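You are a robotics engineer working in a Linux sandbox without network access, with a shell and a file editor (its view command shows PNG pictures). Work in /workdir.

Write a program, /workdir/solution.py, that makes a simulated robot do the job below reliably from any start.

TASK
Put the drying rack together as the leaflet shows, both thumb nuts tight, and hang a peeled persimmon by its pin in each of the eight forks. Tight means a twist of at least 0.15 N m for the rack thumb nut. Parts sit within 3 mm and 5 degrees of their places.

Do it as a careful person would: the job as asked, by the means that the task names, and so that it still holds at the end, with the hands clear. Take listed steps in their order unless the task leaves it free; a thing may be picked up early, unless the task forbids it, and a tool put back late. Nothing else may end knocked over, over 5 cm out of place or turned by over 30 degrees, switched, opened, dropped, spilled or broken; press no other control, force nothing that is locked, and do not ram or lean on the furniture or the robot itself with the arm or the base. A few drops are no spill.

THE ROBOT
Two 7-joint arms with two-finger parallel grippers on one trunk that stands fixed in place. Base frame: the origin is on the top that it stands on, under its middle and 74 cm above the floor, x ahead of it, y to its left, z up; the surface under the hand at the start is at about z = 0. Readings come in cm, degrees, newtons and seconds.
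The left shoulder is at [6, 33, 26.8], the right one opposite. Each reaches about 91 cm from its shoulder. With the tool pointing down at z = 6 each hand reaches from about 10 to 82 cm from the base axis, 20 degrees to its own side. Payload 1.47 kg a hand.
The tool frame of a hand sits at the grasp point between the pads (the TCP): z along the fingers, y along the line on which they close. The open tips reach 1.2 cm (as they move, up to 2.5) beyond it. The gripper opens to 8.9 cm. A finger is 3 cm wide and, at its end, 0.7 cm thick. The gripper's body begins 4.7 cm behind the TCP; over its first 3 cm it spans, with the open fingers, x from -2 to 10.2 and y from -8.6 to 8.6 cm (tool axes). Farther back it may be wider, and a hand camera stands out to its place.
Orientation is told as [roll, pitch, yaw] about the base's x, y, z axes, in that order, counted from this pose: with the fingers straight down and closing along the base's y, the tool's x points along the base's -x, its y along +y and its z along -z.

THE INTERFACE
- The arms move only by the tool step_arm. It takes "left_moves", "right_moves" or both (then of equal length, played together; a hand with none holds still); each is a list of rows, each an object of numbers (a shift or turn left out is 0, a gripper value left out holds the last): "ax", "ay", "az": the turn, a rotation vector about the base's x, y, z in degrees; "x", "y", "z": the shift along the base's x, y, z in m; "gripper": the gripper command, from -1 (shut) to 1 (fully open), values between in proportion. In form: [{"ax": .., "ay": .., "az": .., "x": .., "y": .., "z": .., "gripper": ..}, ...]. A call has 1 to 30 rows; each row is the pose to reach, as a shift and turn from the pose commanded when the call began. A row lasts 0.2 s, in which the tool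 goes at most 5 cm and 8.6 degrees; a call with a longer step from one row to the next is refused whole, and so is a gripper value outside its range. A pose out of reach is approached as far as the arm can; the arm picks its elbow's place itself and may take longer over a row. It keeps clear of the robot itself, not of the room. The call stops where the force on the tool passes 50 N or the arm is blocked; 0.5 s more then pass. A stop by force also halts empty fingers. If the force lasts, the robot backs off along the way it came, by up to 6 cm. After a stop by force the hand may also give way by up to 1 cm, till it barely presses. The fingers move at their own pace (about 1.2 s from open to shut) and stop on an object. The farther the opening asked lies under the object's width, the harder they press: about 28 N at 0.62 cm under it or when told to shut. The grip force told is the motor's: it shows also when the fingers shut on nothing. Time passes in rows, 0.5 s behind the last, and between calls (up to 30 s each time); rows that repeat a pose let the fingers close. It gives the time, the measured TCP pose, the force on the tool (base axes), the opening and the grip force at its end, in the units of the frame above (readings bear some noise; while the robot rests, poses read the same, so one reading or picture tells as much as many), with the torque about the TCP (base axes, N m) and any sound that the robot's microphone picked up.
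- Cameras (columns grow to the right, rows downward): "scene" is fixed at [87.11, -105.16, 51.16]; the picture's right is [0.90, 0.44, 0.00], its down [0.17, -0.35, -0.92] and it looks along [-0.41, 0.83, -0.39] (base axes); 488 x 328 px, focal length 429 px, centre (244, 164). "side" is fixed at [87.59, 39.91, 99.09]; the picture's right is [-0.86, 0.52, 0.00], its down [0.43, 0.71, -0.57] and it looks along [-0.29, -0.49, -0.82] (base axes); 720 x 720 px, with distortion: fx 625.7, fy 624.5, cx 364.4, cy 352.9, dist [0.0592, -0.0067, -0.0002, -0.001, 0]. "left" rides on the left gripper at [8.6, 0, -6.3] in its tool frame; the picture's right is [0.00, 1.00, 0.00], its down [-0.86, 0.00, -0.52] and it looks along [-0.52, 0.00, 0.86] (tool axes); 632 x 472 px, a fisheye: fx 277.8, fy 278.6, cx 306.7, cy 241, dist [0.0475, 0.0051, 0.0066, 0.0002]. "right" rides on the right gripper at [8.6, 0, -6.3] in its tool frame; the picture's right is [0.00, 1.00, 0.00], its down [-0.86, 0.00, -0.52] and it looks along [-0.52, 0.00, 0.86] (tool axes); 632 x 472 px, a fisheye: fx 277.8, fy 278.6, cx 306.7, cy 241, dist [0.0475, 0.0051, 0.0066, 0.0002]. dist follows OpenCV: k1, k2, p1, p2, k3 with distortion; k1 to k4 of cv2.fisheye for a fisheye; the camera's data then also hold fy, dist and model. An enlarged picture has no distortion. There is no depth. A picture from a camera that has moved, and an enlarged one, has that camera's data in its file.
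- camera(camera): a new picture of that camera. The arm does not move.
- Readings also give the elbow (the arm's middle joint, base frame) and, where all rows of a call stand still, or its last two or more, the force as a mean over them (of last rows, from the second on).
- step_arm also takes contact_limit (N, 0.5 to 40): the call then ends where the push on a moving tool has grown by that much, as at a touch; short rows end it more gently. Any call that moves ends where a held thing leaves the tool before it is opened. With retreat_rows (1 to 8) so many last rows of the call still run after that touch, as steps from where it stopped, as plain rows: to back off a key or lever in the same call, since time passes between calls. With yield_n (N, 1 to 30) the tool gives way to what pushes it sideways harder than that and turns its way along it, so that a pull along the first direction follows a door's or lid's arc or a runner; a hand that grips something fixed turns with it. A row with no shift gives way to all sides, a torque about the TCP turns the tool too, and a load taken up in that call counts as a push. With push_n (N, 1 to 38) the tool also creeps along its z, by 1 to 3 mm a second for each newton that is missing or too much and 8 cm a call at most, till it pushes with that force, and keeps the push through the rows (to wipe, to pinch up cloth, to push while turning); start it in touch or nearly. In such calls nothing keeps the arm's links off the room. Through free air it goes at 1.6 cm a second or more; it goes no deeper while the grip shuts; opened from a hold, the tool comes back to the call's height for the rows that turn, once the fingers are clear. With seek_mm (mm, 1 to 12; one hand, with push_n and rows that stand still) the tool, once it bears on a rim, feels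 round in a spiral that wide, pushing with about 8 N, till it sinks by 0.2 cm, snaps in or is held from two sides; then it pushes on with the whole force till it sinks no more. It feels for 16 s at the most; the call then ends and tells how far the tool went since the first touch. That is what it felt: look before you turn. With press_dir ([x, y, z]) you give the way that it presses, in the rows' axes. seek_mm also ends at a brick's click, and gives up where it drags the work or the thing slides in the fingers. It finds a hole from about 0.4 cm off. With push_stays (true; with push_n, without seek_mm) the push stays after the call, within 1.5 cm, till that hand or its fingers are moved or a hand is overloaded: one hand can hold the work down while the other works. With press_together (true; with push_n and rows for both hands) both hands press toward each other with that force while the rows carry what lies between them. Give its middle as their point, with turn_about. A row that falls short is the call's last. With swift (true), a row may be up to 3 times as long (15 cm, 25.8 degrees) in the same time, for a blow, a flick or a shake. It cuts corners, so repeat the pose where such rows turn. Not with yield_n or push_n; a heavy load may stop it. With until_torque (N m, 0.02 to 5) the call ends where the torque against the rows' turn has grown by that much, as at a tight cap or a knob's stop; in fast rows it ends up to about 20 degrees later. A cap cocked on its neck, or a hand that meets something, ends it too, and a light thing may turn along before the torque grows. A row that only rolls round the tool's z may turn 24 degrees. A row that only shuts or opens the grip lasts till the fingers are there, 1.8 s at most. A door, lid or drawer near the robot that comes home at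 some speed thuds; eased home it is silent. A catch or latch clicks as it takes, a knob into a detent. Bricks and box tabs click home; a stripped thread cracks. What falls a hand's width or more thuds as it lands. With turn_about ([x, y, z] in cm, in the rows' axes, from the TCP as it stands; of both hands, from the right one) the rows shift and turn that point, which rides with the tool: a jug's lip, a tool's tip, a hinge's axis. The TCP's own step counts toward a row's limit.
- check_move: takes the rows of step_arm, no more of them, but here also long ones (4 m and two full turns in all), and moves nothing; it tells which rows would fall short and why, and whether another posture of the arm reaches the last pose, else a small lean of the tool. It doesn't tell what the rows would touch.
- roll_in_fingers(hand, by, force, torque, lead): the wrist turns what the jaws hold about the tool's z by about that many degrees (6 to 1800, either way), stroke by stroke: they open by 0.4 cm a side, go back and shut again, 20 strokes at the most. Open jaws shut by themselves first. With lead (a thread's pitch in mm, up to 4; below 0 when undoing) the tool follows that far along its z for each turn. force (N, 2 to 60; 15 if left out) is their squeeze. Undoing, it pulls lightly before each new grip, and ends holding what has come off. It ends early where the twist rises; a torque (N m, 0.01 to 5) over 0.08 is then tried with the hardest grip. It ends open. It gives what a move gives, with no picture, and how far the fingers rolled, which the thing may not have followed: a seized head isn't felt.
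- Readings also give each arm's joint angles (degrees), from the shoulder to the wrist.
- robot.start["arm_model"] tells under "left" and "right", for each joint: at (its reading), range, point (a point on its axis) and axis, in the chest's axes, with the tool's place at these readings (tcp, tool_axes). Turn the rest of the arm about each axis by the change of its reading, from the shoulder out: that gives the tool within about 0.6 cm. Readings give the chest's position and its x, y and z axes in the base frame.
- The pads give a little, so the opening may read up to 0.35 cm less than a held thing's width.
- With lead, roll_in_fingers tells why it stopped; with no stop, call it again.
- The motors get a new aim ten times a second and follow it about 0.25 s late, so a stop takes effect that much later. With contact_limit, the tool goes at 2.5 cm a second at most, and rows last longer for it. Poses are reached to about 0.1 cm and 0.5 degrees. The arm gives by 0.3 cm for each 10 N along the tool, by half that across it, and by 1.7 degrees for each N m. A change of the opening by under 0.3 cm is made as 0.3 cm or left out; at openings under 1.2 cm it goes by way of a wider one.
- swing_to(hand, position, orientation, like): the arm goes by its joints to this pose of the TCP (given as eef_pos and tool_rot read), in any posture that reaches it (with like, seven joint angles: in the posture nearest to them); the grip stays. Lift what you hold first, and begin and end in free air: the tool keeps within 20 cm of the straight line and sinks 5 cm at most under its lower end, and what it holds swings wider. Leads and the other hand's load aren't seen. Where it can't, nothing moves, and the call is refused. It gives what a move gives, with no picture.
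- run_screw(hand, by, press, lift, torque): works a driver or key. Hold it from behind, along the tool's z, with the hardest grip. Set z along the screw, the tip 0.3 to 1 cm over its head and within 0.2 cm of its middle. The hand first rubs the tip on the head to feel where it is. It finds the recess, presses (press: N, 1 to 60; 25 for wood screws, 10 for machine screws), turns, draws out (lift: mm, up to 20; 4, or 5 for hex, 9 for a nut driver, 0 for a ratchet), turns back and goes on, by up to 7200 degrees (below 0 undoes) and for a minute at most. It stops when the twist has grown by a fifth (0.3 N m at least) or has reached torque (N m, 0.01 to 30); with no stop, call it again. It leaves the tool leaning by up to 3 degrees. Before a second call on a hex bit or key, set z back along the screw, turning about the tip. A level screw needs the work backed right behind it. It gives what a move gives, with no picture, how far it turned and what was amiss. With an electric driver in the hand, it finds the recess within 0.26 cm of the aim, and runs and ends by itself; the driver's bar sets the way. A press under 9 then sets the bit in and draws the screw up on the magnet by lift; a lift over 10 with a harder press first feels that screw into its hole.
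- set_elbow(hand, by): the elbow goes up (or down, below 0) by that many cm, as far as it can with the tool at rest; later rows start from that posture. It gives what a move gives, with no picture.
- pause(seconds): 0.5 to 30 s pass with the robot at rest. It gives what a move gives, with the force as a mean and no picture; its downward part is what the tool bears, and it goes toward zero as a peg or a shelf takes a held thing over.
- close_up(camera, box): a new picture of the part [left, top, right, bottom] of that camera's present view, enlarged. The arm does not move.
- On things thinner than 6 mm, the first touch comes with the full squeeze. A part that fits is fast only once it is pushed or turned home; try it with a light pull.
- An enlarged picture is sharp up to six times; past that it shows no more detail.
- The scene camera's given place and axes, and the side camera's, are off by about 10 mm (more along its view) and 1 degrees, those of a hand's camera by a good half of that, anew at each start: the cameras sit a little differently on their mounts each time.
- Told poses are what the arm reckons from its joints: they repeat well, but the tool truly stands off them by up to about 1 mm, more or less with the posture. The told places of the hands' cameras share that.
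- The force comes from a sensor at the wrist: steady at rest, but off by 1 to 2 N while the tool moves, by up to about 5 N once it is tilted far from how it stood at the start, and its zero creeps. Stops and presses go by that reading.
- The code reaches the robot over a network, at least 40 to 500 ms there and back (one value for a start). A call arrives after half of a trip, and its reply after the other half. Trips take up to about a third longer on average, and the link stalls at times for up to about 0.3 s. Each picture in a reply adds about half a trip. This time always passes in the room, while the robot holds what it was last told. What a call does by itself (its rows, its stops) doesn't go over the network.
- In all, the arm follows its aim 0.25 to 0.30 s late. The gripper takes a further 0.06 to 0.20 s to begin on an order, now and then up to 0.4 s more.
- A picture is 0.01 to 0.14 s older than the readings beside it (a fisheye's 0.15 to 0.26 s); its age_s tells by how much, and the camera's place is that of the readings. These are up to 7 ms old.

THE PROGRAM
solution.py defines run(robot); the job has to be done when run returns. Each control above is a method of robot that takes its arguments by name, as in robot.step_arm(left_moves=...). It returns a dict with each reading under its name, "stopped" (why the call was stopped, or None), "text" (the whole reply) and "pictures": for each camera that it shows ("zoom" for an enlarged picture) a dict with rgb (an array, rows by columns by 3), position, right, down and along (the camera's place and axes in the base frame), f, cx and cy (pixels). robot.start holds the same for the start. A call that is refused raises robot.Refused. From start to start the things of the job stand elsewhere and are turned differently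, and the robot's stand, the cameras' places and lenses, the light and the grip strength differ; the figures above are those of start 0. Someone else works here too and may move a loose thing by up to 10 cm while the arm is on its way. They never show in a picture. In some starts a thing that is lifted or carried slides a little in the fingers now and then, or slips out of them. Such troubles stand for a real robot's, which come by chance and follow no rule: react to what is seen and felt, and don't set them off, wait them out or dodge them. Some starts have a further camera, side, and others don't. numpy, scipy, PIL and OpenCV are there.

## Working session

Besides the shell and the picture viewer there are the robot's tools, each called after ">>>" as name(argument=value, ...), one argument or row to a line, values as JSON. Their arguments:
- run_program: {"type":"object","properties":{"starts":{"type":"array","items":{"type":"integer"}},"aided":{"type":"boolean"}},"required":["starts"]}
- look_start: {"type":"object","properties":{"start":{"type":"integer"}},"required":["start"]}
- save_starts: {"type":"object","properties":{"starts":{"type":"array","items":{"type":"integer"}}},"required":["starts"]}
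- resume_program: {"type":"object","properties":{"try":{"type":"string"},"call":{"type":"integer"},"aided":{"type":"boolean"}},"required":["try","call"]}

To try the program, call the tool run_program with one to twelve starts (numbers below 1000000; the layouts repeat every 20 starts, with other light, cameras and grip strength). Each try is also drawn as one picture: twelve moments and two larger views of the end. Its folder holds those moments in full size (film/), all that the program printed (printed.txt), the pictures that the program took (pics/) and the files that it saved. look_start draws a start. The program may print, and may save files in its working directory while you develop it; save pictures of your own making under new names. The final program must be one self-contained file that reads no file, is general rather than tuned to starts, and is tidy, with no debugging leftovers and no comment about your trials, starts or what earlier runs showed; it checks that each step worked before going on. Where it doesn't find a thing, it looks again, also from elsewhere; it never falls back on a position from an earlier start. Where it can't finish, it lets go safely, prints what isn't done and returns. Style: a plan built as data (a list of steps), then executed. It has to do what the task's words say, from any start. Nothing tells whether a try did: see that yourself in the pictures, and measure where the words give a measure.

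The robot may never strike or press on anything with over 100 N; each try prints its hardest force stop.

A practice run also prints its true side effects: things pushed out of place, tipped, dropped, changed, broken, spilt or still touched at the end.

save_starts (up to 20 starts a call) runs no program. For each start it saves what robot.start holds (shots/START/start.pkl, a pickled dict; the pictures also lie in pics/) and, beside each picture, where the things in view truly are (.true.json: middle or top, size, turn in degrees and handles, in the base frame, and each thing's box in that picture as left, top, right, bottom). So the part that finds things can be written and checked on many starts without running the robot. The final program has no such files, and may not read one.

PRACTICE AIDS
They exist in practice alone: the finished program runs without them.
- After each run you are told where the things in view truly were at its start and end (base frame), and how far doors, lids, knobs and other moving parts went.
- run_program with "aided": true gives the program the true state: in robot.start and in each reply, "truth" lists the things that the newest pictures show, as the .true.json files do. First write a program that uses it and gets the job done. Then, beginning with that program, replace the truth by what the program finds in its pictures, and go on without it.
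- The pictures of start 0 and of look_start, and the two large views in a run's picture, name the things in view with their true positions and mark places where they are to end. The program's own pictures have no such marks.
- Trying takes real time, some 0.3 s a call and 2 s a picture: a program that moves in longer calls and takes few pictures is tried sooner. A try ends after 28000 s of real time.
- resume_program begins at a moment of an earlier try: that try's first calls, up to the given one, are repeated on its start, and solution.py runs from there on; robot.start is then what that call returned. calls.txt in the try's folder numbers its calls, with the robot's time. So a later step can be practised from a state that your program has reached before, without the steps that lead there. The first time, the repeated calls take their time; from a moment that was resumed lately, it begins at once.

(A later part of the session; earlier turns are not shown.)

>>> run_program(
  starts=[2047,2048,2050,2052,2053,2054,2055,2056],
  aided=true,
)

```text
start 2047: the program ran to its end; ended at 1387 s after 697 calls; force stops 0; side effects: gam fruit2 broken; picture: runs/055_start2047/film.png
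truly, at the start (base frame, cm): drying rack base middle [51.0, -5.5, 2.4], turned -174.0 degrees; rack post middle [42.0, -43.2, 7.1], turned 93.0 degrees; rack post middle [41.5, -34.2, 7.1], turned 93.0 degrees; fork rail middle [54.4, 28.2, 2.3], turned 1.0 degrees; peeled persimmon middle [63.2, -45.8, 3.8], turned 93.0 degrees; peeled persimmon middle [62.7, -37.6, 3.8], turned 130.0 degrees; peeled persimmon middle [62.3, -29.4, 3.8], turned 167.0 degrees; peeled persimmon middle [54.2, -46.3, 3.8], turned -156.0 degrees; peeled persimmon middle [53.8, -38.1, 3.8], turned -119.0 degrees; peeled persimmon middle [53.3, -29.9, 3.8], turned -82.0 degrees; peeled persimmon middle [61.2, 15.0, 3.8], turned 85.0 degrees; peeled persimmon middle [52.8, 10.3, 3.8], turned -19.0 degrees; rack thumb nut middle [47.5, 16.7, 1.5], turned 20.0 degrees; rack thumb nut middle [40.1, 9.2, 1.5], turned -154.0 degrees; fork rail tray middle [51.8, 20.5, 0.8], turned 89.0 degrees; drying rack leaflet middle [23.5, -1.6, 13.3], turned 93.0 degrees
truly, at the end (base frame, cm): drying rack base middle [51.0, -5.5, 2.4], turned -174.0 degrees; rack post middle [59.0, -4.6, 8.6], turned 93.0 degrees; rack post middle [43.0, -6.3, 8.6], turned 94.0 degrees; fork rail middle [51.0, -5.5, 13.3], turned 7.0 degrees; peeled persimmon middle [46.5, -1.4, 10.0], turned 17.0 degrees; peeled persimmon middle [55.6, -9.6, 10.0], turned -122.0 degrees; peeled persimmon middle [63.6, -8.5, 10.0], turned -111.0 degrees; peeled persimmon middle [39.8, -11.3, 10.0], turned -35.0 degrees; peeled persimmon middle [38.7, -2.3, 10.0], turned 162.0 degrees; peeled persimmon middle [47.6, -10.5, 10.0], turned 20.0 degrees; peeled persimmon middle [62.5, 0.4, 10.0], turned 21.0 degrees; peeled persimmon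 middle [54.5, -0.5, 10.0], turned -159.0 degrees; rack thumb nut middle [59.0, -4.6, 15.0], turned -93.0 degrees; rack thumb nut middle [43.0, -6.3, 15.0], turned 180.0 degrees; patchwork cloth middle [32.0, 48.3, 2.4], its own corners [[31.7, 49.5, 0.6], [35.0, 59.9, 0.6], [29.1, 44.7, 3.1], [35.2, 43.0, 1.4]], 15% lying open; flat bamboo basket middle [34.5, 49.5, 1.8], turned 90.0 degrees

start 2048: the program ran to its end; ended at 2527 s after 1279 calls; force stops 0; side effects: none; picture: runs/055_start2048/film.png
truly, at the start (base frame, cm): drying rack base middle [53.7, -7.8, 2.4], turned -9.0 degrees; rack post middle [41.2, -41.6, 7.1], turned 83.0 degrees; rack post middle [42.3, -32.6, 7.1], turned 83.0 degrees; fork rail middle [55.3, 26.9, 2.3], turned 179.0 degrees; peeled persimmon middle [61.6, -47.8, 3.8], turned 83.0 degrees; peeled persimmon middle [62.6, -39.6, 3.8], turned 120.0 degrees; peeled persimmon middle [63.5, -31.5, 3.8], turned 157.0 degrees; peeled persimmon middle [49.7, -46.8, 3.8], turned -66.0 degrees; peeled persimmon middle [53.6, -38.5, 3.8], turned -129.0 degrees; peeled persimmon middle [54.6, -30.4, 3.8], turned -92.0 degrees; peeled persimmon middle [63.0, 15.0, 3.8], turned -48.0 degrees; peeled persimmon middle [54.5, 15.0, 3.8], turned -11.0 degrees; rack thumb nut middle [40.2, 16.1, 1.5], turned 10.0 degrees; rack thumb nut middle [35.9, 6.0, 1.3], turned -16.0 degrees; drying rack leaflet middle [24.0, -8.0, 13.3], turned 90.0 degrees; fork rail tray middle [52.5, 22.0, 0.8], turned 90.0 degrees
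truly, at the end (base frame, cm): drying rack base middle [53.7, -7.8, 2.4], turned -9.0 degrees; rack post middle [61.6, -9.0, 8.6], turned 79.0 degrees; rack post middle [45.8, -6.6, 8.6], turned 79.0 degrees; fork rail middle [53.7, -7.9, 13.3], turned 171.0 degrees; peeled persimmon middle [64.8, -14.0, 10.0], turned -176.0 degrees; peeled persimmon middle [66.2, -5.3, 10.0], turned 37.0 degrees; peeled persimmon middle [56.8, -12.9, 10.0], turned -137.0 degrees; peeled persimmon middle [41.1, -10.6, 10.0], turned 42.0 degrees; peeled persimmon middle [49.0, -11.8, 10.0], turned -53.0 degrees; peeled persimmon middle [42.5, -1.5, 10.0], turned -23.0 degrees; peeled persimmon middle [58.4, -4.0, 10.0], turned -137.0 degrees; peeled persimmon middle [50.5, -2.8, 10.0], turned -91.0 degrees; rack thumb nut middle [45.8, -6.6, 15.0], turned 26.0 degrees; rack thumb nut middle [61.6, -9.1, 15.0], turned -16.0 degrees; patchwork cloth middle [32.0, 48.3, 2.4], its own corners [[31.7, 49.5, 0.6], [35.0, 59.9, 0.6], [29.1, 44.7, 3.1], [35.2, 43.0, 1.4]], 15% lying open; flat bamboo basket middle [34.5, 49.5, 1.8], turned 90.0 degrees

start 2050: the program ran to its end; ended at 1289 s after 733 calls; force stops 0; side effects: none; picture: runs/055_start2050/film.png
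truly, at the start (base frame, cm): drying rack base middle [54.6, -5.1, 2.4], turned 14.0 degrees; rack post middle [41.8, -41.8, 7.1], turned 86.0 degrees; rack post middle [42.4, -32.9, 7.1], turned 86.0 degrees; fork rail middle [52.5, 27.0, 2.3], turned -180.0 degrees; peeled persimmon middle [62.5, -47.0, 3.8], turned 86.0 degrees; peeled persimmon middle [63.0, -38.8, 3.8], turned 123.0 degrees; peeled persimmon middle [66.8, -29.3, 3.8], turned -156.0 degrees; peeled persimmon middle [53.5, -46.3, 3.8], turned -163.0 degrees; peeled persimmon middle [54.0, -38.2, 3.8], turned -126.0 degrees; peeled persimmon middle [54.6, -30.0, 3.8], turned -89.0 degrees; peeled persimmon middle [63.0, 15.0, 3.8], turned -48.0 degrees; peeled persimmon middle [54.5, 15.0, 3.8], turned -11.0 degrees; rack thumb nut middle [42.4, 13.8, 1.5], turned 30.0 degrees; rack thumb nut middle [28.2, 17.9, 1.0], turned -33.0 degrees; persimmon tray middle [53.0, -38.1, 1.3], turned 86.0 degrees; fork rail tray middle [52.5, 22.0, 0.8], turned 90.0 degrees
truly, at the end (base frame, cm): drying rack base middle [54.5, -5.1, 2.4], turned 14.0 degrees; rack post middle [62.3, -3.2, 8.6], turned 103.0 degrees; rack post middle [46.8, -7.1, 8.6], turned 102.0 degrees; fork rail middle [54.5, -5.0, 13.3], turned -166.0 degrees; peeled persimmon middle [51.7, -10.3, 10.1], turned -146.0 degrees; peeled persimmon middle [59.6, -8.5, 10.1], turned -133.0 degrees; peeled persimmon middle [67.1, -6.5, 10.1], turned -60.0 degrees; peeled persimmon middle [43.8, -12.3, 10.1], turned -47.0 degrees; peeled persimmon middle [41.7, -3.6, 10.0], turned 151.0 degrees; peeled persimmon middle [49.5, -1.6, 10.0], turned -157.0 degrees; peeled persimmon middle [65.1, 2.2, 10.0], turned -94.0 degrees; peeled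 persimmon middle [57.2, 0.3, 10.0], turned -60.0 degrees; rack thumb nut middle [62.2, -3.1, 15.0], turned -37.0 degrees; rack thumb nut middle [46.8, -7.1, 15.0], turned -129.0 degrees; patchwork cloth middle [32.0, 48.3, 2.4], its own corners [[31.7, 49.5, 0.6], [35.0, 59.9, 0.6], [29.1, 44.7, 3.1], [35.2, 43.0, 1.4]], 15% lying open; flat bamboo basket middle [34.5, 49.5, 1.8], turned 90.0 degrees

start 2052: the program ran to its end; ended at 1241 s after 683 calls; force stops 0; side effects: gam fruit0 broken; gam fruit3 broken; picture: runs/055_start2052/film.png
truly, at the start (base frame, cm): drying rack base middle [52.0, -10.7, 2.4], turned 156.0 degrees; rack post middle [40.7, -42.9, 7.1], turned 91.0 degrees; rack post middle [40.6, -33.9, 7.1], turned 91.0 degrees; fork rail middle [52.5, 27.0, 2.3], turned -180.0 degrees; peeled persimmon middle [61.7, -46.4, 3.8], turned 91.0 degrees; peeled persimmon middle [63.9, -38.8, 3.8], turned 126.0 degrees; peeled persimmon middle [61.6, -30.0, 3.8], turned 165.0 degrees; peeled persimmon middle [46.4, -46.4, 3.8], turned 84.0 degrees; peeled persimmon middle [52.7, -38.3, 3.8], turned -121.0 degrees; peeled persimmon middle [52.6, -30.1, 3.8], turned -84.0 degrees; peeled persimmon middle [63.0, 15.0, 3.8], turned -48.0 degrees; peeled persimmon middle [54.5, 15.0, 3.8], turned -11.0 degrees; rack thumb nut middle [47.0, 12.2, 1.5], turned 159.0 degrees; rack thumb nut middle [36.4, 7.1, 1.0], turned -6.0 degrees; drying rack leaflet middle [24.0, -8.0, 13.3], turned 90.0 degrees; fork rail tray middle [52.5, 22.0, 0.8], turned 90.0 degrees
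truly, at the end (base frame, cm): drying rack base middle [52.0, -10.8, 2.4], turned 155.0 degrees; rack post middle [59.3, -14.0, 8.6], turned 64.0 degrees; rack post middle [44.7, -7.4, 8.6], turned 153.0 degrees; fork rail middle [52.0, -10.8, 13.3], turned 156.0 degrees; peeled persimmon middle [61.2, -19.8, 10.0], turned 155.0 degrees; peeled persimmon middle [65.0, -11.6, 10.1], turned 16.0 degrees; peeled persimmon middle [57.6, -8.3, 10.1], turned -126.0 degrees; peeled persimmon middle [39.4, -10.0, 10.0], turned 176.0 degrees; peeled persimmon middle [46.5, -13.3, 10.0], turned -62.0 degrees; peeled persimmon middle [53.8, -16.5, 10.0], turned -15.0 degrees; peeled persimmon middle [50.2, -5.0, 10.1], turned -129.0 degrees; peeled persimmon middle [42.9, -1.7, 10.1], turned -94.0 degrees; rack thumb nut middle [59.3, -14.1, 15.0], turned 55.0 degrees; rack thumb nut middle [44.7, -7.5, 15.0], turned 57.0 degrees; patchwork cloth middle [32.0, 48.3, 2.4], its own corners [[31.7, 49.5, 0.6], [35.0, 59.9, 0.6], [29.1, 44.7, 3.1], [35.2, 43.0, 1.4]], 15% lying open; flat bamboo basket middle [34.5, 49.5, 1.8], turned 90.0 degrees

start 2053: the program ran to its end; ended at 1319 s after 670 calls; force stops 0; side effects: none; picture: runs/055_start2053/film.png
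truly, at the start (base frame, cm): drying rack base middle [52.8, -13.3, 2.4], turned 161.0 degrees; rack post middle [42.6, -47.9, 7.1], turned 92.0 degrees; rack post middle [42.2, -38.9, 7.1], turned 92.0 degrees; fork rail middle [52.8, 22.1, 2.3], turned 179.0 degrees; peeled persimmon middle [63.7, -50.9, 3.8], turned 92.0 degrees; peeled persimmon middle [63.4, -42.7, 3.8], turned 129.0 degrees; peeled persimmon middle [63.1, -34.5, 3.8], turned 166.0 degrees; peeled persimmon middle [55.8, -51.9, 3.8], turned -39.0 degrees; peeled persimmon middle [54.4, -43.0, 3.8], turned -120.0 degrees; peeled persimmon middle [54.1, -34.8, 3.8], turned -83.0 degrees; peeled persimmon middle [63.0, 9.9, 3.8], turned -49.0 degrees; peeled persimmon middle [54.5, 10.1, 3.8], turned -12.0 degrees; rack thumb nut middle [48.0, 6.1, 1.5], turned -165.0 degrees; rack thumb nut middle [28.8, 13.6, 1.0], turned -53.0 degrees; drying rack leaflet middle [23.7, -14.5, 13.3], turned 92.0 degrees; fork rail tray middle [52.7, 17.1, 0.8], turned 89.0 degrees
truly, at the end (base frame, cm): drying rack base middle [52.8, -13.2, 2.4], turned 161.0 degrees; rack post middle [60.3, -15.8, 8.6], turned 69.0 degrees; rack post middle [45.2, -10.7, 8.6], turned 158.0 degrees; fork rail middle [52.8, -13.2, 13.3], turned 162.0 degrees; peeled persimmon middle [65.5, -12.6, 10.0], turned 5.0 degrees; peeled persimmon middle [62.8, -21.2, 10.0], turned -152.0 degrees; peeled persimmon middle [57.9, -10.0, 10.0], turned 61.0 degrees; peeled persimmon middle [40.1, -13.8, 10.0], turned 46.0 degrees; peeled persimmon middle [47.7, -16.2, 10.0], turned -44.0 degrees; peeled persimmon middle [55.3, -18.8, 10.0], turned -18.0 degrees; peeled persimmon middle [50.4, -7.7, 10.0], turned -128.0 degrees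; peeled persimmon middle [42.6, -5.1, 10.0], turned 1.0 degrees; rack thumb nut middle [60.3, -15.8, 15.0], turned 155.0 degrees; rack thumb nut middle [45.2, -10.7, 15.0], turned -167.0 degrees; patchwork cloth middle [32.0, 43.3, 2.4], its own corners [[31.7, 44.5, 0.6], [35.0, 54.9, 0.6], [29.1, 39.7, 3.1], [35.2, 38.0, 1.4]], 15% lying open; flat bamboo basket middle [34.5, 44.5, 1.8], turned 90.0 degrees

start 2054: the program ran to its end; ended at 1387 s after 711 calls; force stops 0; side effects: none; picture: runs/055_start2054/film.png
truly, at the start (base frame, cm): drying rack base middle [54.6, -7.2, 2.4], turned 89.0 degrees; rack post middle [43.6, -43.9, 7.1], turned 93.0 degrees; rack post middle [43.1, -34.9, 7.1], turned 93.0 degrees; fork rail middle [52.5, 27.0, 2.3], turned -180.0 degrees; peeled persimmon middle [64.7, -46.4, 3.8], turned 93.0 degrees; peeled persimmon middle [64.3, -38.3, 3.8], turned 130.0 degrees; peeled persimmon middle [63.9, -30.1, 3.8], turned 167.0 degrees; peeled persimmon middle [55.8, -46.9, 3.8], turned -156.0 degrees; peeled persimmon middle [55.3, -38.7, 3.8], turned -119.0 degrees; peeled persimmon middle [54.9, -30.6, 3.8], turned -82.0 degrees; peeled persimmon middle [63.0, 15.0, 3.8], turned -48.0 degrees; peeled persimmon middle [54.5, 15.0, 3.8], turned -11.0 degrees; rack thumb nut middle [47.0, 15.0, 1.5], turned 90.0 degrees; rack thumb nut middle [32.1, 18.9, 1.0], turned -104.0 degrees; fork rail tray middle [52.5, 22.0, 0.8], turned 90.0 degrees; drying rack leaflet middle [23.9, -8.4, 13.3], turned 91.0 degrees
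truly, at the end (base frame, cm): drying rack base middle [54.6, -7.2, 2.4], turned 89.0 degrees; rack post middle [54.4, -15.2, 8.6], turned 86.0 degrees; rack post middle [54.8, 0.8, 8.6], turned 86.0 degrees; fork rail middle [54.6, -7.2, 13.3], turned 88.0 degrees; peeled persimmon middle [59.5, -3.4, 10.0], turned 106.0 degrees; peeled persimmon middle [58.8, -19.3, 10.0], turned 151.0 degrees; peeled persimmon middle [59.1, -11.2, 10.0], turned 150.0 degrees; peeled persimmon middle [49.6, -19.1, 10.0], turned -135.0 degrees; peeled persimmon middle [50.0, -11.1, 10.0], turned -101.0 degrees; peeled persimmon middle [50.2, -3.0, 10.0], turned -82.0 degrees; peeled persimmon middle [59.7, 4.5, 10.0], turned -47.0 degrees; peeled persimmon middle [50.5, 5.0, 10.0], turned 20.0 degrees; rack thumb nut middle [54.8, 0.8, 15.0], turned 80.0 degrees; rack thumb nut middle [54.4, -15.2, 15.0], turned -100.0 degrees; patchwork cloth middle [32.0, 48.3, 2.4], its own corners [[31.7, 49.5, 0.6], [35.0, 59.9, 0.6], [29.1, 44.7, 3.1], [35.2, 43.0, 1.4]], 15% lying open; flat bamboo basket middle [34.5, 49.5, 1.8], turned 90.0 degrees

start 2055: the program ran to its end; ended at 1293 s after 672 calls; force stops 0; side effects: none; picture: runs/055_start2055/film.png
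truly, at the start (base frame, cm): drying rack base middle [54.0, -8.3, 2.4], turned 91.0 degrees; rack post middle [41.5, -42.5, 7.1], turned 90.0 degrees; rack post middle [41.5, -33.5, 7.1], turned 90.0 degrees; fork rail middle [52.5, 27.1, 2.3], turned -177.0 degrees; peeled persimmon middle [62.5, -46.2, 3.8], turned 90.0 degrees; peeled persimmon middle [65.7, -36.3, 3.8], turned 165.0 degrees; peeled persimmon middle [67.1, -21.7, 3.3], turned 102.0 degrees; peeled persimmon middle [53.5, -46.2, 3.8], turned -159.0 degrees; peeled persimmon middle [53.5, -38.0, 3.8], turned -122.0 degrees; peeled persimmon middle [53.5, -29.8, 3.8], turned -85.0 degrees; peeled persimmon middle [63.7, 15.7, 3.8], turned -45.0 degrees; peeled persimmon middle [55.2, 15.3, 3.8], turned -8.0 degrees; rack thumb nut middle [45.9, 10.8, 1.5], turned 96.0 degrees; rack thumb nut middle [40.5, 10.5, 1.5], turned 116.0 degrees; persimmon tray middle [52.5, -38.0, 1.3], turned 90.0 degrees; drying rack leaflet middle [24.0, -8.0, 13.3], turned 90.0 degrees
truly, at the end (base frame, cm): drying rack base middle [54.0, -8.3, 2.4], turned 90.0 degrees; rack post middle [54.1, -16.3, 8.6], turned 88.0 degrees; rack post middle [53.9, -0.3, 8.6], turned 88.0 degrees; fork rail middle [54.0, -8.3, 13.3], turned 91.0 degrees; peeled persimmon middle [58.9, -20.3, 10.1], turned 116.0 degrees; peeled persimmon middle [58.8, -12.3, 10.1], turned 158.0 degrees; peeled persimmon middle [58.6, -4.3, 10.1], turned 82.0 degrees; peeled persimmon middle [49.7, -20.4, 10.0], turned -134.0 degrees; peeled persimmon middle [49.5, -12.2, 10.0], turned -105.0 degrees; peeled persimmon middle [49.3, -4.2, 10.0], turned -99.0 degrees; peeled persimmon middle [58.4, 3.7, 10.1], turned -44.0 degrees; peeled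 persimmon middle [49.2, 3.5, 10.0], turned 0.0 degrees; rack thumb nut middle [53.9, -0.3, 15.0], turned 36.0 degrees; rack thumb nut middle [54.1, -16.3, 15.0], turned 37.0 degrees; patchwork cloth middle [32.0, 48.3, 2.4], its own corners [[31.7, 49.5, 0.6], [35.0, 59.9, 0.6], [29.1, 44.7, 3.1], [35.2, 43.0, 1.4]], 15% lying open; flat bamboo basket middle [34.5, 49.5, 1.8], turned 90.0 degrees

start 2056: the program ran to its end; ended at 1364 s after 689 calls; force stops 0; side effects: none; picture: runs/055_start2056/film.png
truly, at the start (base frame, cm): drying rack base middle [54.8, -7.0, 2.4], turned 87.0 degrees; rack post middle [41.5, -42.5, 7.1], turned 90.0 degrees; rack post middle [41.5, -33.5, 7.1], turned 90.0 degrees; fork rail middle [52.5, 27.0, 2.3], turned -180.0 degrees; peeled persimmon middle [62.5, -46.2, 3.8], turned 90.0 degrees; peeled persimmon middle [62.5, -38.0, 3.8], turned 127.0 degrees; peeled persimmon middle [68.5, -21.3, 3.3], turned -50.0 degrees; peeled persimmon middle [53.5, -46.2, 3.8], turned -159.0 degrees; peeled persimmon middle [53.5, -38.0, 3.8], turned -122.0 degrees; peeled persimmon middle [53.5, -29.8, 3.8], turned -85.0 degrees; peeled persimmon middle [63.0, 15.0, 3.8], turned -48.0 degrees; peeled persimmon middle [54.5, 15.0, 3.8], turned -11.0 degrees; rack thumb nut middle [47.0, 15.0, 1.5], turned 90.0 degrees; rack thumb nut middle [26.4, 18.1, 1.0], turned -111.0 degrees; fork rail tray middle [52.5, 22.0, 0.8], turned 90.0 degrees; drying rack leaflet middle [23.8, -7.2, 13.3], turned 90.0 degrees
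truly, at the end (base frame, cm): drying rack base middle [54.8, -7.0, 2.4], turned 87.0 degrees; rack post middle [54.4, -15.0, 8.6], turned 85.0 degrees; rack post middle [55.2, 0.9, 8.6], turned 84.0 degrees; fork rail middle [54.7, -7.1, 13.3], turned 87.0 degrees; peeled persimmon middle [58.7, -19.2, 10.0], turned 93.0 degrees; peeled persimmon middle [59.2, -11.3, 10.0], turned 141.0 degrees; peeled persimmon middle [59.5, -3.3, 10.0], turned -64.0 degrees; peeled persimmon middle [49.7, -18.7, 10.0], turned -156.0 degrees; peeled persimmon middle [50.0, -10.9, 10.0], turned -130.0 degrees; peeled persimmon middle [50.3, -2.9, 10.0], turned -80.0 degrees; peeled persimmon middle [60.0, 4.7, 10.1], turned -39.0 degrees; peeled persimmon middle [50.7, 5.0, 10.0], turned 12.0 degrees; rack thumb nut middle [55.2, 0.9, 15.0], turned -59.0 degrees; rack thumb nut middle [54.4, -15.0, 15.0], turned -60.0 degrees; patchwork cloth middle [32.0, 48.3, 2.4], its own corners [[31.7, 49.5, 0.6], [35.0, 59.9, 0.6], [29.1, 44.7, 3.1], [35.2, 43.0, 1.4]], 15% lying open; flat bamboo basket middle [34.5, 49.5, 1.8], turned 90.0 degrees
```

```bash
cd /workdir; for s in 2047 2052; do echo == $s; grep -n "creep\|took pers\|leave\|held at\|TROUBLE\|RESYNC\| off " runs/055_start$s/log.txt | sed -n '/took pers/,$p' | cut -c1-150; done; for d in runs/055*; do echo $d $(grep -c RESYNC $d/log.txt) $(grep -c " off " $d/log.txt); done
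```

```text
== 2047
111:365 took persimmon open 3.6 r [54.23, -46.27, 10.9] [-0.1, 0.0, 154.6] F [-0.1, 0.6, -1.6] T [-0.07, -0.01, 0.01] o 1.52 g 4.0 q [-16, 15, 1, 120,
114:380 creep False [ 0.1 -0.2 -1.6] 1.52 4.3
115:384 creep True [ 0.1 -0.3  0.9] 1.43 14.6
116:384 leave r [39.72, -11.23, 15.75] [-0.1, 0.7, -84.4] F [0.1, -0.3, 0.9] T [-0.07, -0.06, 0.01] o 1.43 g 14.6 q [12, -8, 20, 138, 4, 50, -66]
117:384    held at [ 0.25 -0.18  0.53]
124:401 took persimmon open 3.6 r [53.43, -29.91, 10.89] [-0.2, 0.0, 174.3] F [0.3, 0.3, -1.8] T [-0.02, 0.04, 0.0] o 1.47 g 5.3 q [-17, 11, 21, 125, 
127:413 off right [ 0.03 -0.13 -0.03] 3 [-0.1  0.1 -1.9]
128:414 off right [ 0.05 -0.13 -0.06] 3 [ 0.1  0.1 -1.7]
129:415 off right [ 0.   -0.13 -0.03] 3 [-0.2  0.3 -1.7]
130:415 creep False [-0.2  0.3 -1.7] 1.47 4.9
131:419 off right [ 0.06 -0.13  0.02] 3 [ 0.8 -0.6  0.5]
132:419 creep True [ 0.8 -0.6  0.5] 1.47 4.7
133:419 leave r [47.69, -10.63, 15.73] [-0.2, 0.7, -84.6] F [0.8, -0.6, 0.5] T [-0.02, 0.0, 0.01] o 1.47 g 4.7 q [-5, 6, 34, 123, -4, 52, -65]
134:419    held at [ 0.19 -0.31  0.46]
135:421 off right [ 0.02 -0.16  0.  ] 4 [ 0.1  0.2 -1.2]
139:427 off right [ 0.01 -0.18 -0.11] 22 [ 0.4  0.2 -0.6]
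143:436 took persimmon open 3.6 r [62.85, -37.66, 10.92] [-0.1, 0.1, 165.6] F [0.0, 0.3, -1.7] T [-0.03, -0.01, 0.0] o 1.52 g 4.7 q [-23, 28, 22, 102,
146:443 off right [ 0.02 -0.16  0.01] 3 [ 0.2  0.  -1.7]
147:444 off right [ 0.03 -0.13 -0.03] 3 [ 0.1 -0.3 -1.3]
148:445 off right [ 0.06 -0.12 -0.07] 3 [ 0.2 -0.3 -1.6]
149:446 off right [ 0.   -0.15 -0.03] 3 [ 0.4 -0.1 -1.6]
150:447 off right [ 0.04 -0.12 -0.05] 3 [-0.1 -0.3 -1.5]
151:448 off right [ 0.04 -0.13  0.03] 3 [ 0.1  0.  -1.6]
152:449 off right [ 0.04 -0.13 -0.07] 3 [-0.1 -0.1 -1.9]
153:450 off right [-0.03 -0.14 -0.02] 3 [ 0.3  0.  -1.7]
154:450 creep False [ 0.3  0.  -1.7] 1.52 4.4
155:452 off right [-0.02 -0.11 -0.07] 3 [ 0.1  0.2 -1.7]
156:453 off right [ 0.02 -0.14 -0.03] 3 [-0.3 -0.4 -0.5]
157:454 off right [ 0.07 -0.13  0.05] 3 [ 0.9 -1.3  1.6]
158:454 creep True [ 0.9 -1.3  1.6] 1.43 16.3
159:454 leave r [55.69, -9.69, 15.69] [-0.3, 0.3, -84.5] F [0.9, -1.3, 1.6] T [-0.01, -0.01, 0.02] o 1.43 g 16.3 q [-14, 26, 45, 104, -20, 59, -57]
160:454    held at [ 0.2  -0.29  0.48]
161:456 off right [ 0.01 -0.15 -0.02] 4 [-0.1  0.1 -1. ]
162:457 off right [ 0.01 -0.15 -0.05] 1 [ 0.   0.  -0.9]
163:458 off right [-0.01 -0.13 -0.02] 22 [ 0.   0.2 -0.5]
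169:466 off right [ 0.   -0.12 -0.09] 12 [ 0.   0.1 -0.7]
171:471 RESYNC right [-0.01 -0.21 -0.04] 4 [-0.1  0.  -1.7]
172:471 took persimmon open 3.6 r [62.38, -29.63, 10.87] [-0.2, 0.3, -161.7] F [-0.1, 0.0, -1.7] T [0.03, -0.03, 0.01] o 1.52 g 4.7 q [-20, 28, 27, 10
175:472 TROUBLE the right hand was stopped: stopped in row 6 (right hand): the held thing left the tool; the commanded pose is now the measured one
183:499 took persimmon open 3.6 r [62.47, -30.05, 10.92] [-0.3, 0.0, 179.8] F [0.1, 0.0, -1.6] T [0.02, 0.0, 0.0] o 1.52 g 5.6 q [-16, 27, 22, 103, -1
186:513 creep False [-0.1 -0.2 -1.8] 1.52 4.7
187:517 creep True [ 1.  -0.6  1.6] 1.43 14.8
188:517 leave r [63.54, -8.74, 15.66] [-0.1, 0.8, -84.2] F [1.0, -0.6, 1.6] T [-0.04, -0.05, 0.01] o 1.43 g 14.8 q [-5, 40, 39, 81, -25, 68, -59]
189:517    held at [ 0.21 -0.14  0.45]
196:534 took persimmon open 3.6 r [53.84, -38.11, 10.9] [-0.2, 0.0, 178.1] F [0.0, -0.2, -1.6] T [0.06, -0.01, 0.0] o 1.52 g 4.4 q [-11, 11, 5, 124, -
201:551 creep False [-0.4  0.2 -1.6] 1.52 4.2
202:555 creep True [0.3 0.8 0.3] 1.52 4.3
203:555 leave r [38.62, -2.5, 15.87] [-0.5, 0.1, 95.5] F [0.3, 0.8, 0.3] T [0.05, -0.02, 0.0] o 1.52 g 4.3 q [17, 0, 26, 129, -1, 51, 128]
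204:555    held at [ 0.02 -0.32  0.59]
211:572 took persimmon open 3.6 r [63.29, -45.81, 10.86] [-0.1, -0.1, 173.9] F [-0.1, -0.2, -1.7] T [0.06, -0.04, -0.01] o 1.52 g 4.0 q [-7, 30, -6, 9
214:587 creep False [ 0.1  0.2 -1.6] 1.52 4.3
215:591 off right [-0.01  0.1   0.09] 3 [0.4 0.9 0.5]
216:591 creep True [0.4 0.9 0.5] 1.52 3.6
217:591 leave r [46.5, -1.45, 15.85] [-0.3, 0.3, 95.6] F [0.4, 0.9, 0.5] T [0.05, 0.01, -0.02] o 1.52 g 3.6 q [30, 12, 9, 114, -3, 54, 124]
218:591    held at [-0.04 -0.11  0.63]
225:607 took persimmon open 3.6 r [52.81, 10.43, 10.9] [0.2, 0.1, -124.0] F [0.0, 0.1, -1.8] T [0.02, -0.03, 0.01] o 1.47 g 4.6 q [31, 40, 16, 81, -12
228:621 off right [-0.05  0.11  0.06] 3 [-0.2  0.2 -1.6]
229:622 off right [-0.01  0.15  0.02] 3 [-0.2  0.1 -1.5]
230:622 creep False [-0.2  0.1 -1.5] 1.47 4.8
231:627 off right [0.03 0.06 0.13] 3 [0.1 0.8 0.7]
232:627 creep True [0.1 0.8 0.7] 1.47 4.8
233:627 leave r [54.52, -0.51, 15.83] [0.8, 0.6, 96.2] F [0.1, 0.8, 0.7] T [0.07, -0.04, 0.01] o 1.47 g 4.8 q [41, 26, -9, 94, 4, 61, 115]
234:627    held at [-0.01  0.02  0.55]
241:643 took persimmon open 3.6 l [61.3, 15.11, 10.86] [-0.1, -0.2, 155.7] F [-0.3, -0.3, -0.1] T [0.04, -0.06, 0.01] o 1.52 g 4.7 q [24, 29, -7, 98, 
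244:657 creep False [-0.4 -0.2 -0.1] 1.52 4.4
245:662 creep True [0.1 0.4 1.8] 1.52 4.0
246:662 leave l [62.44, 0.44, 15.72] [-0.1, -0.6, 95.8] F [0.1, 0.4, 1.8] T [0.04, -0.02, 0.01] o 1.52 g 4.0 q [26, 40, 6, 71, -5, 69, -52]
247:662    held at [0.04 0.2  0.51]
259:685 off right [0.01 0.12 0.05] 12 [-0.1  0.  -0.5]
== 2052
116:381 took persimmon open 3.6 r [63.93, -38.72, 10.88] [0.0, -0.4, 177.5] F [0.6, 0.2, -1.0] T [-0.04, 0.09, 0.01] o 1.53 g 4.4 q [-7, 29, 2, 98, -1
119:396 creep False [ 0.9  0.6 -1.2] 1.53 3.4
120:400 creep True [1.7 0.8 0.6] 1.53 4.0
121:400 leave r [64.89, -11.57, 15.74] [-0.2, -0.4, 65.9] F [1.7, 0.8, 0.6] T [0.01, 0.15, 0.01] o 1.53 g 4.0 q [26, 34, -9, 82, 6, 64, 131]
122:400    held at [-0.19 -0.02  0.52]
129:416 took persimmon open 3.6 r [61.7, -29.94, 10.9] [-0.3, 0.0, 172.6] F [0.6, 0.5, -1.3] T [-0.08, 0.09, 0.01] o 1.53 g 3.5 q [-3, 24, 6, 105, -3,
132:431 off right [ 0.09  0.01 -0.11] 3 [ 1.1  0.2 -0.9]
133:431 creep False [ 1.1  0.2 -0.9] 1.53 3.4
134:432 off right [ 0.09  0.01 -0.1 ] 3 [ 1.   0.2 -1.6]
135:435 creep True [1.1 0.3 1.4] 1.48 11.9
136:435 leave r [57.71, -8.04, 15.68] [-0.5, 0.0, -114.3] F [1.1, 0.3, 1.4] T [0.02, 0.09, 0.01] o 1.48 g 11.9 q [5, 26, 24, 97, -11, 60, -33]
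137:435    held at [-0.18 -0.05  0.52]
144:451 took persimmon open 3.6 l [62.98, 15.07, 10.89] [0.2, -0.5, 149.2] F [-0.7, 0.9, -1.5] T [-0.11, -0.09, 0.0] o 1.53 g 3.2 q [9, 32, 10, 93, -7
145:452 off left [-0.11 -0.05 -0.1 ] 19 [-0.2  0.7 -1.2]
148:457 off left [-0.03  0.   -0.13] 3 [-0.6  0.5 -1.2]
149:462 off left [ 0.02 -0.02 -0.13] 3 [-0.3  0.5 -1.3]
150:465 creep False [-0.2  0.7 -1.4] 1.53 2.9
151:469 creep True [-0.2  1.5  2. ] 1.53 2.9
152:469 leave l [50.34, -4.89, 15.64] [0.4, -0.8, 64.9] F [-0.2, 1.5, 2.0] T [-0.04, -0.06, 0.02] o 1.53 g 2.9 q [17, 29, 29, 94, -16, 62, -64]
153:469    held at [-0.16 -0.11  0.48]
154:470 off left [ 0.02 -0.   -0.15] 1 [-0.6  0.8 -0.4]
155:471 off left [-0.01 -0.02 -0.16] 4 [-0.2  0.8 -0.4]
156:472 off left [-0.01 -0.02 -0.15] 1 [-0.2  0.8 -0.5]
157:473 off left [ 0.05 -0.05 -0.12] 22 [-0.3  0.8 -0.5]
161:476 off left [-0.08 -0.06 -0.14] 19 [-0.3  0.6 -0.6]
164:478 off left [-0.06 -0.05 -0.11] 1 [-0.3  0.8 -0.6]
166:481 off left [ 0.03 -0.01 -0.15] 2 [-0.7  0.6 -0.6]
167:483 off left [ 0.02 -0.05 -0.12] 1 [-0.9  1.1 -0.5]
168:484 off left [-0.04 -0.03 -0.14] 4 [-0.6  0.8 -1.4]
169:484 took persimmon open 3.6 l [54.45, 15.08, 10.77] [0.2, -0.4, 146.3] F [-0.6, 0.8, -1.4] T [-0.11, -0.08, 0.0] o 1.53 g 4.3 q [12, 18, 9, 115, -
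172:488 off left [-0.08 -0.03 -0.12] 7 [-0.3  0.8 -1.4]
173:489 off left [ 0.   -0.03 -0.14] 3 [-0.3  0.9 -1.3]
174:490 off left [ 0.01 -0.   -0.14] 3 [-0.3  0.7 -1.1]
175:491 off left [-0.01  0.01 -0.15] 3 [-0.8  0.7 -1.1]
176:493 off left [ 0.01  0.03 -0.15] 3 [ 0.   1.  -1.5]
177:494 off left [-0.01 -0.07 -0.12] 3 [-0.4  0.4 -1.4]
178:495 RESYNC left [-0.03  0.   -0.17] 3 [-0.1  0.4 -1.2]
179:498 creep False [-0.5  0.6 -1.5] 1.53 3.8
180:501 off left [0.09 0.01 0.11] 3 [0.1 0.7 1.1]
181:501 creep True [0.1 0.7 1.1] 1.53 4.3
182:501 leave l [43.02, -1.57, 15.63] [0.0, -0.6, 65.7] F [0.1, 0.7, 1.1] T [-0.02, -0.05, 0.01] o 1.53 g 4.3 q [20, 13, 25, 115, -7, 54, -66]
183:501    held at [-0.14 -0.12  0.51]
187:511 off right [ 0.05  0.07 -0.11] 12 [ 0.5  0.  -0.1]
190:513 off right [ 0.07  0.08 -0.09] 1 [ 0.4 -0.1 -0.1]
192:519 took persimmon open 3.6 r [61.87, -46.38, 10.86] [0.0, -0.2, -178.5] F [0.6, 0.3, -1.5] T [-0.04, 0.11, 0.01] o 1.53 g 5.4 q [-19, 27, 7, 100,
195:533 creep False [ 0.7  0.1 -1. ] 1.53 5.3
196:537 creep True [1.  0.  0.6] 1.53 5.6
197:537 leave r [61.21, -19.57, 15.84] [0.1, 0.3, -114.0] F [1.0, 0.0, 0.6] T [-0.05, 0.12, 0.02] o 1.53 g 5.6 q [-6, 24, 22, 100, -10, 58, -46]
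198:537    held at [-0.12 -0.07  0.63]
205:554 took persimmon open 3.6 r [52.61, -30.09, 10.85] [0.0, -0.1, 177.5] F [0.7, 0.1, -0.9] T [-0.02, 0.1, 0.01] o 1.53 g 4.9 q [-2, 9, 6, 127, -1,
208:568 creep False [ 1.   0.2 -1. ] 1.53 4.8
209:573 creep True [ 0.3 -0.8  1.3] 1.53 4.6
210:573 leave r [53.89, -16.44, 15.8] [-0.2, 0.4, -114.1] F [0.3, -0.8, 1.3] T [-0.05, 0.08, 0.02] o 1.53 g 4.6 q [6, 12, 14, 115, -3, 54, -45]
211:573    held at [-0.18  0.01  0.5 ]
218:590 took persimmon open 3.6 r [52.7, -38.36, 10.9] [0.1, 0.0, -174.0] F [1.0, 0.4, -1.0] T [-0.05, 0.14, 0.01] o 1.53 g 5.1 q [-1, 10, -5, 126, 1,
221:604 creep False [ 1.1  0.2 -1.1] 1.53 5.0
222:609 creep True [ 0.8 -0.5  1.9] 1.53 5.1
223:609 leave r [46.58, -13.26, 15.77] [-0.2, 0.0, -114.3] F [0.8, -0.5, 1.9] T [-0.09, 0.15, 0.01] o 1.53 g 5.1 q [16, 2, 10, 127, 0, 51, -40]
224:609    held at [-0.22  0.13  0.49]
231:626 took persimmon open 3.6 r [46.5, -46.41, 10.94] [-0.1, -0.2, 153.5] F [1.2, 0.3, -1.2] T [-0.03, 0.18, 0.01] o 1.53 g 3.2 q [-3, 2, -15, 136, 
234:640 creep False [ 1.1 -0.1 -1. ] 1.53 3.4
235:645 off right [-0.05 -0.03  0.12] 3 [ 1.7 -0.2  0.2]
240:647 creep True [0.1 0.6 1. ] 1.32 0.0
241:647 leave r [39.27, -9.93, 15.76] [0.3, 0.0, -114.1] F [0.1, 0.6, 1.0] T [-0.02, 0.13, 0.02] o 1.32 g 0.0 q [28, -7, 7, 137, 1, 50, -32]
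242:647    held at [-0.19  0.08  0.53]
runs/055_start2047 3 28
runs/055_start2048 7 34
runs/055_start2050 5 15
runs/055_start2052 4 30
runs/055_start2053 6 23
runs/055_start2054 10 35
runs/055_start2055 6 30
runs/055_start2056 9 45
```

```bash
cd /workdir; sed -n 1,75p src/25_parts.py; for f in runs/04[3-9]_start*/log.txt runs/05*/log.txt; do awk '/took persimmon/{h=1} /held at/{ if(h){z=$NF; if(z=="]") z=$(NF-1); gsub(/\]/,"",z); print z; h=0}}' $f; done | sort -n | awk '{a[NR]=$1}END{print NR; for(i=1;i<=NR;i+=12) printf "%s ",a[i]; for(i=NR-12;i<=NR;i++) printf "%s ",a[i]}'; echo; grep -h -B1 "held at" runs/04[3-9]_start*/log.txt runs/05*/log.txt | grep "leave" | grep "o 1\.[345]" | awk '{r=$7; p=$8; gsub(/[\[,]/,"",r); gsub(/,/,"",p); l=sqrt(r*r+p*p); if(l>1.6) print}' | cut -c1-150 | head -20
```

```text
# --------------------------------------------------------------------- parts

TRAY_FLOOR, TRAY_RIM, BEARERS_ASIDE = 0.5, 1.5, 5.0
BASE_TOP, SOCKET_TOP, POST_PITCH = 2.0, 4.8, 8.0
POST_WOOD, POST_LENGTH, POST_WIDTH = 10.5, 13.2, 2.0
RAIL_THICK, RAIL_WIDTH, RAIL_SEAT = 1.6, 2.4, BASE_TOP + POST_WOOD
FORK_PITCH, FORK_TOP, FORK_SEAT = 8.0, 0.5, 4.55
FORK_PLACES = tuple(FORK_PITCH * k for k in (-1.5, -0.5, 0.5, 1.5))
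NUT_HEIGHT, NUT_BOSS, NUT_FLATS, NUT_PITCH, NUT_RIDE = 1.9, 0.6, 2.6, 0.1, 0.58
FRUIT_HEIGHT, FRUIT_SHOULDER, FRUIT_MIDDLE = 6.5, 4.5, 2.2
HEAD_WIDTH, HEAD_THICK = 1.6, 0.3


def base_shape():
    shape = Shape(0.5, 0.8)
    shape.prism(oblong(-14, 14, -7.5, 7.5), 0, BASE_TOP, top=0, bottom=0, sides=0)
    for side in (-1, 1):
        shape.line(oblong(-13, 13, side * 2.41, side * 6.79), BASE_TOP + 0.04)
        shape.prism(square(1.74) + [side * POST_PITCH, 0], BASE_TOP, SOCKET_TOP, bottom=0)
        shape.line(square(1.055) + [side * POST_PITCH, 0], SOCKET_TOP - 0.01, 2.0)
    return shape.done()


def post_shape():
    shape = Shape(0.25)
    shape.prism(square(0.97), 0.03, POST_WOOD)
    shape.prism(ring(0.295, 12), POST_WOOD, POST_LENGTH, bottom=0, creases=False)
    return shape.done()


def rail_shape():
    shape = Shape(0.35)
    shape.prism(oblong(-13.48, 13.48, -1.19, 1.19), 0, RAIL_THICK, bottom=0.5)
    for side in (-1, 1):
        shape.line(ring(0.395, 12) + [side * POST_PITCH, 0], RAIL_THICK, 2.0)
        for place in FORK_PLACES:
            shape.prism(oblong(-0.94, 0.94, 1.2, 4.09) * side + [place, 0], 0.03, FORK_TOP, top=0, bottom=0, sides=0)
            shape.line(np.array([[-0.35, 4.09], [0.35, 4.09]]) * side + [place, 0], FORK_TOP, closed=False)
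            for hand in (-1, 1):
                prong = np.array([[0.35, 1.2], [0.94, 1.2], [0.94, 6.07], [0.7, 6.07], [0.35, 5.4]]) * [hand, 1]
                shape.prism(prong[::hand] * side + [place, 0], 0.03, FORK_TOP, sides=0, creases=False)
    return shape.done()


def nut_shape():
    shape = Shape(0.15)
    shape.prism(ring(1.405, 8, 22.5), NUT_BOSS, NUT_HEIGHT)
    shape.prism(ring(0.8, 16), 0, NUT_BOSS, top=0, bottom=0.5, sides=0.5, creases=False)
    shape.line(ring(0.335, 12), NUT_HEIGHT)
    shape.line(ring(0.335, 12), 0.0, face=-UP)
    return shape.done()


def fruit_shape():
    shape = Shape(0.3)
    shape.lathe([(1.4, 0), (2.05, 0.32), (2.58, 1.4), (2.54, 3.13), (2.08, 3.96), (1.18, 4.34)], 20, 0.4)
    shape.prism(ring(0.2, 10), FRUIT_SHOULDER, FRUIT_HEIGHT - HEAD_THICK, top=0, bottom=0)
    shape.prism(ring(0.785, 24), FRUIT_HEIGHT - HEAD_THICK + 0.03, FRUIT_HEIGHT - 0.02, 2.0, 2.0, 2.0, creases=False)
    return shape.done()


def tray_shape(rim):
    """The rim is rounded, so that its edges show narrower than it is."""
    shape = Shape(0.7, 0.6)
    shape.prism(oblong(-15.3, 15.3, -12.3, 12.3), 0, TRAY_FLOOR, top=0, bottom=0, sides=0)
    for side in (-1, 1):
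        shape.prism(oblong(-15.3, 15.3, 12.3, 12.3 + rim) * side, 0, TRAY_RIM, sides=0, creases=False)
        shape.prism(oblong(15.3, 15.3 + rim, -12.3, 12.3) * side, 0, TRAY_RIM, sides=0, creases=False)
    return shape.done()


def holder_shape():
    """The sleeve that a post stands in on its tray."""
    shape = Shape(1.0)
    shape.prism(square(1.75), 0, 2.0)
287
0.26 0.39 0.41 0.42 0.43 0.44 0.45 0.46 0.47 0.48 0.48 0.49 0.5 0.51 0.52 0.53 0.54 0.55 0.56 0.57 0.58 0.6 0.62 0.65 0.63 0.63 0.65 0.65 0.65 0.65 0.65 0.65 0.66 0.69 0.71 0.74 0.8 
533 leave r [66.37, -5.31, 15.88] [-0.2, 3.2, 81.2] F [-0.2, -0.2, 0.0] T [0.06, 0.0, -0.01] o 1.48 g 3.7 q [18, 46, 12, 62, -12, 75, 129]
661 leave l [57.28, 0.43, 15.78] [-0.7, 1.9, 104.8] F [-0.9, -0.1, 2.1] T [0.12, -0.12, 0.02] o 1.48 g 5.0 q [12, 31, 25, 90, -14, 60, -34]
616 leave r [50.31, -2.73, 15.81] [0.4, 2.1, 177.1] F [-0.6, -0.2, 1.6] T [0.07, -0.02, 0.0] o 1.48 g 4.9 q [27, 16, 8, 109, -5, 54, 41]
```

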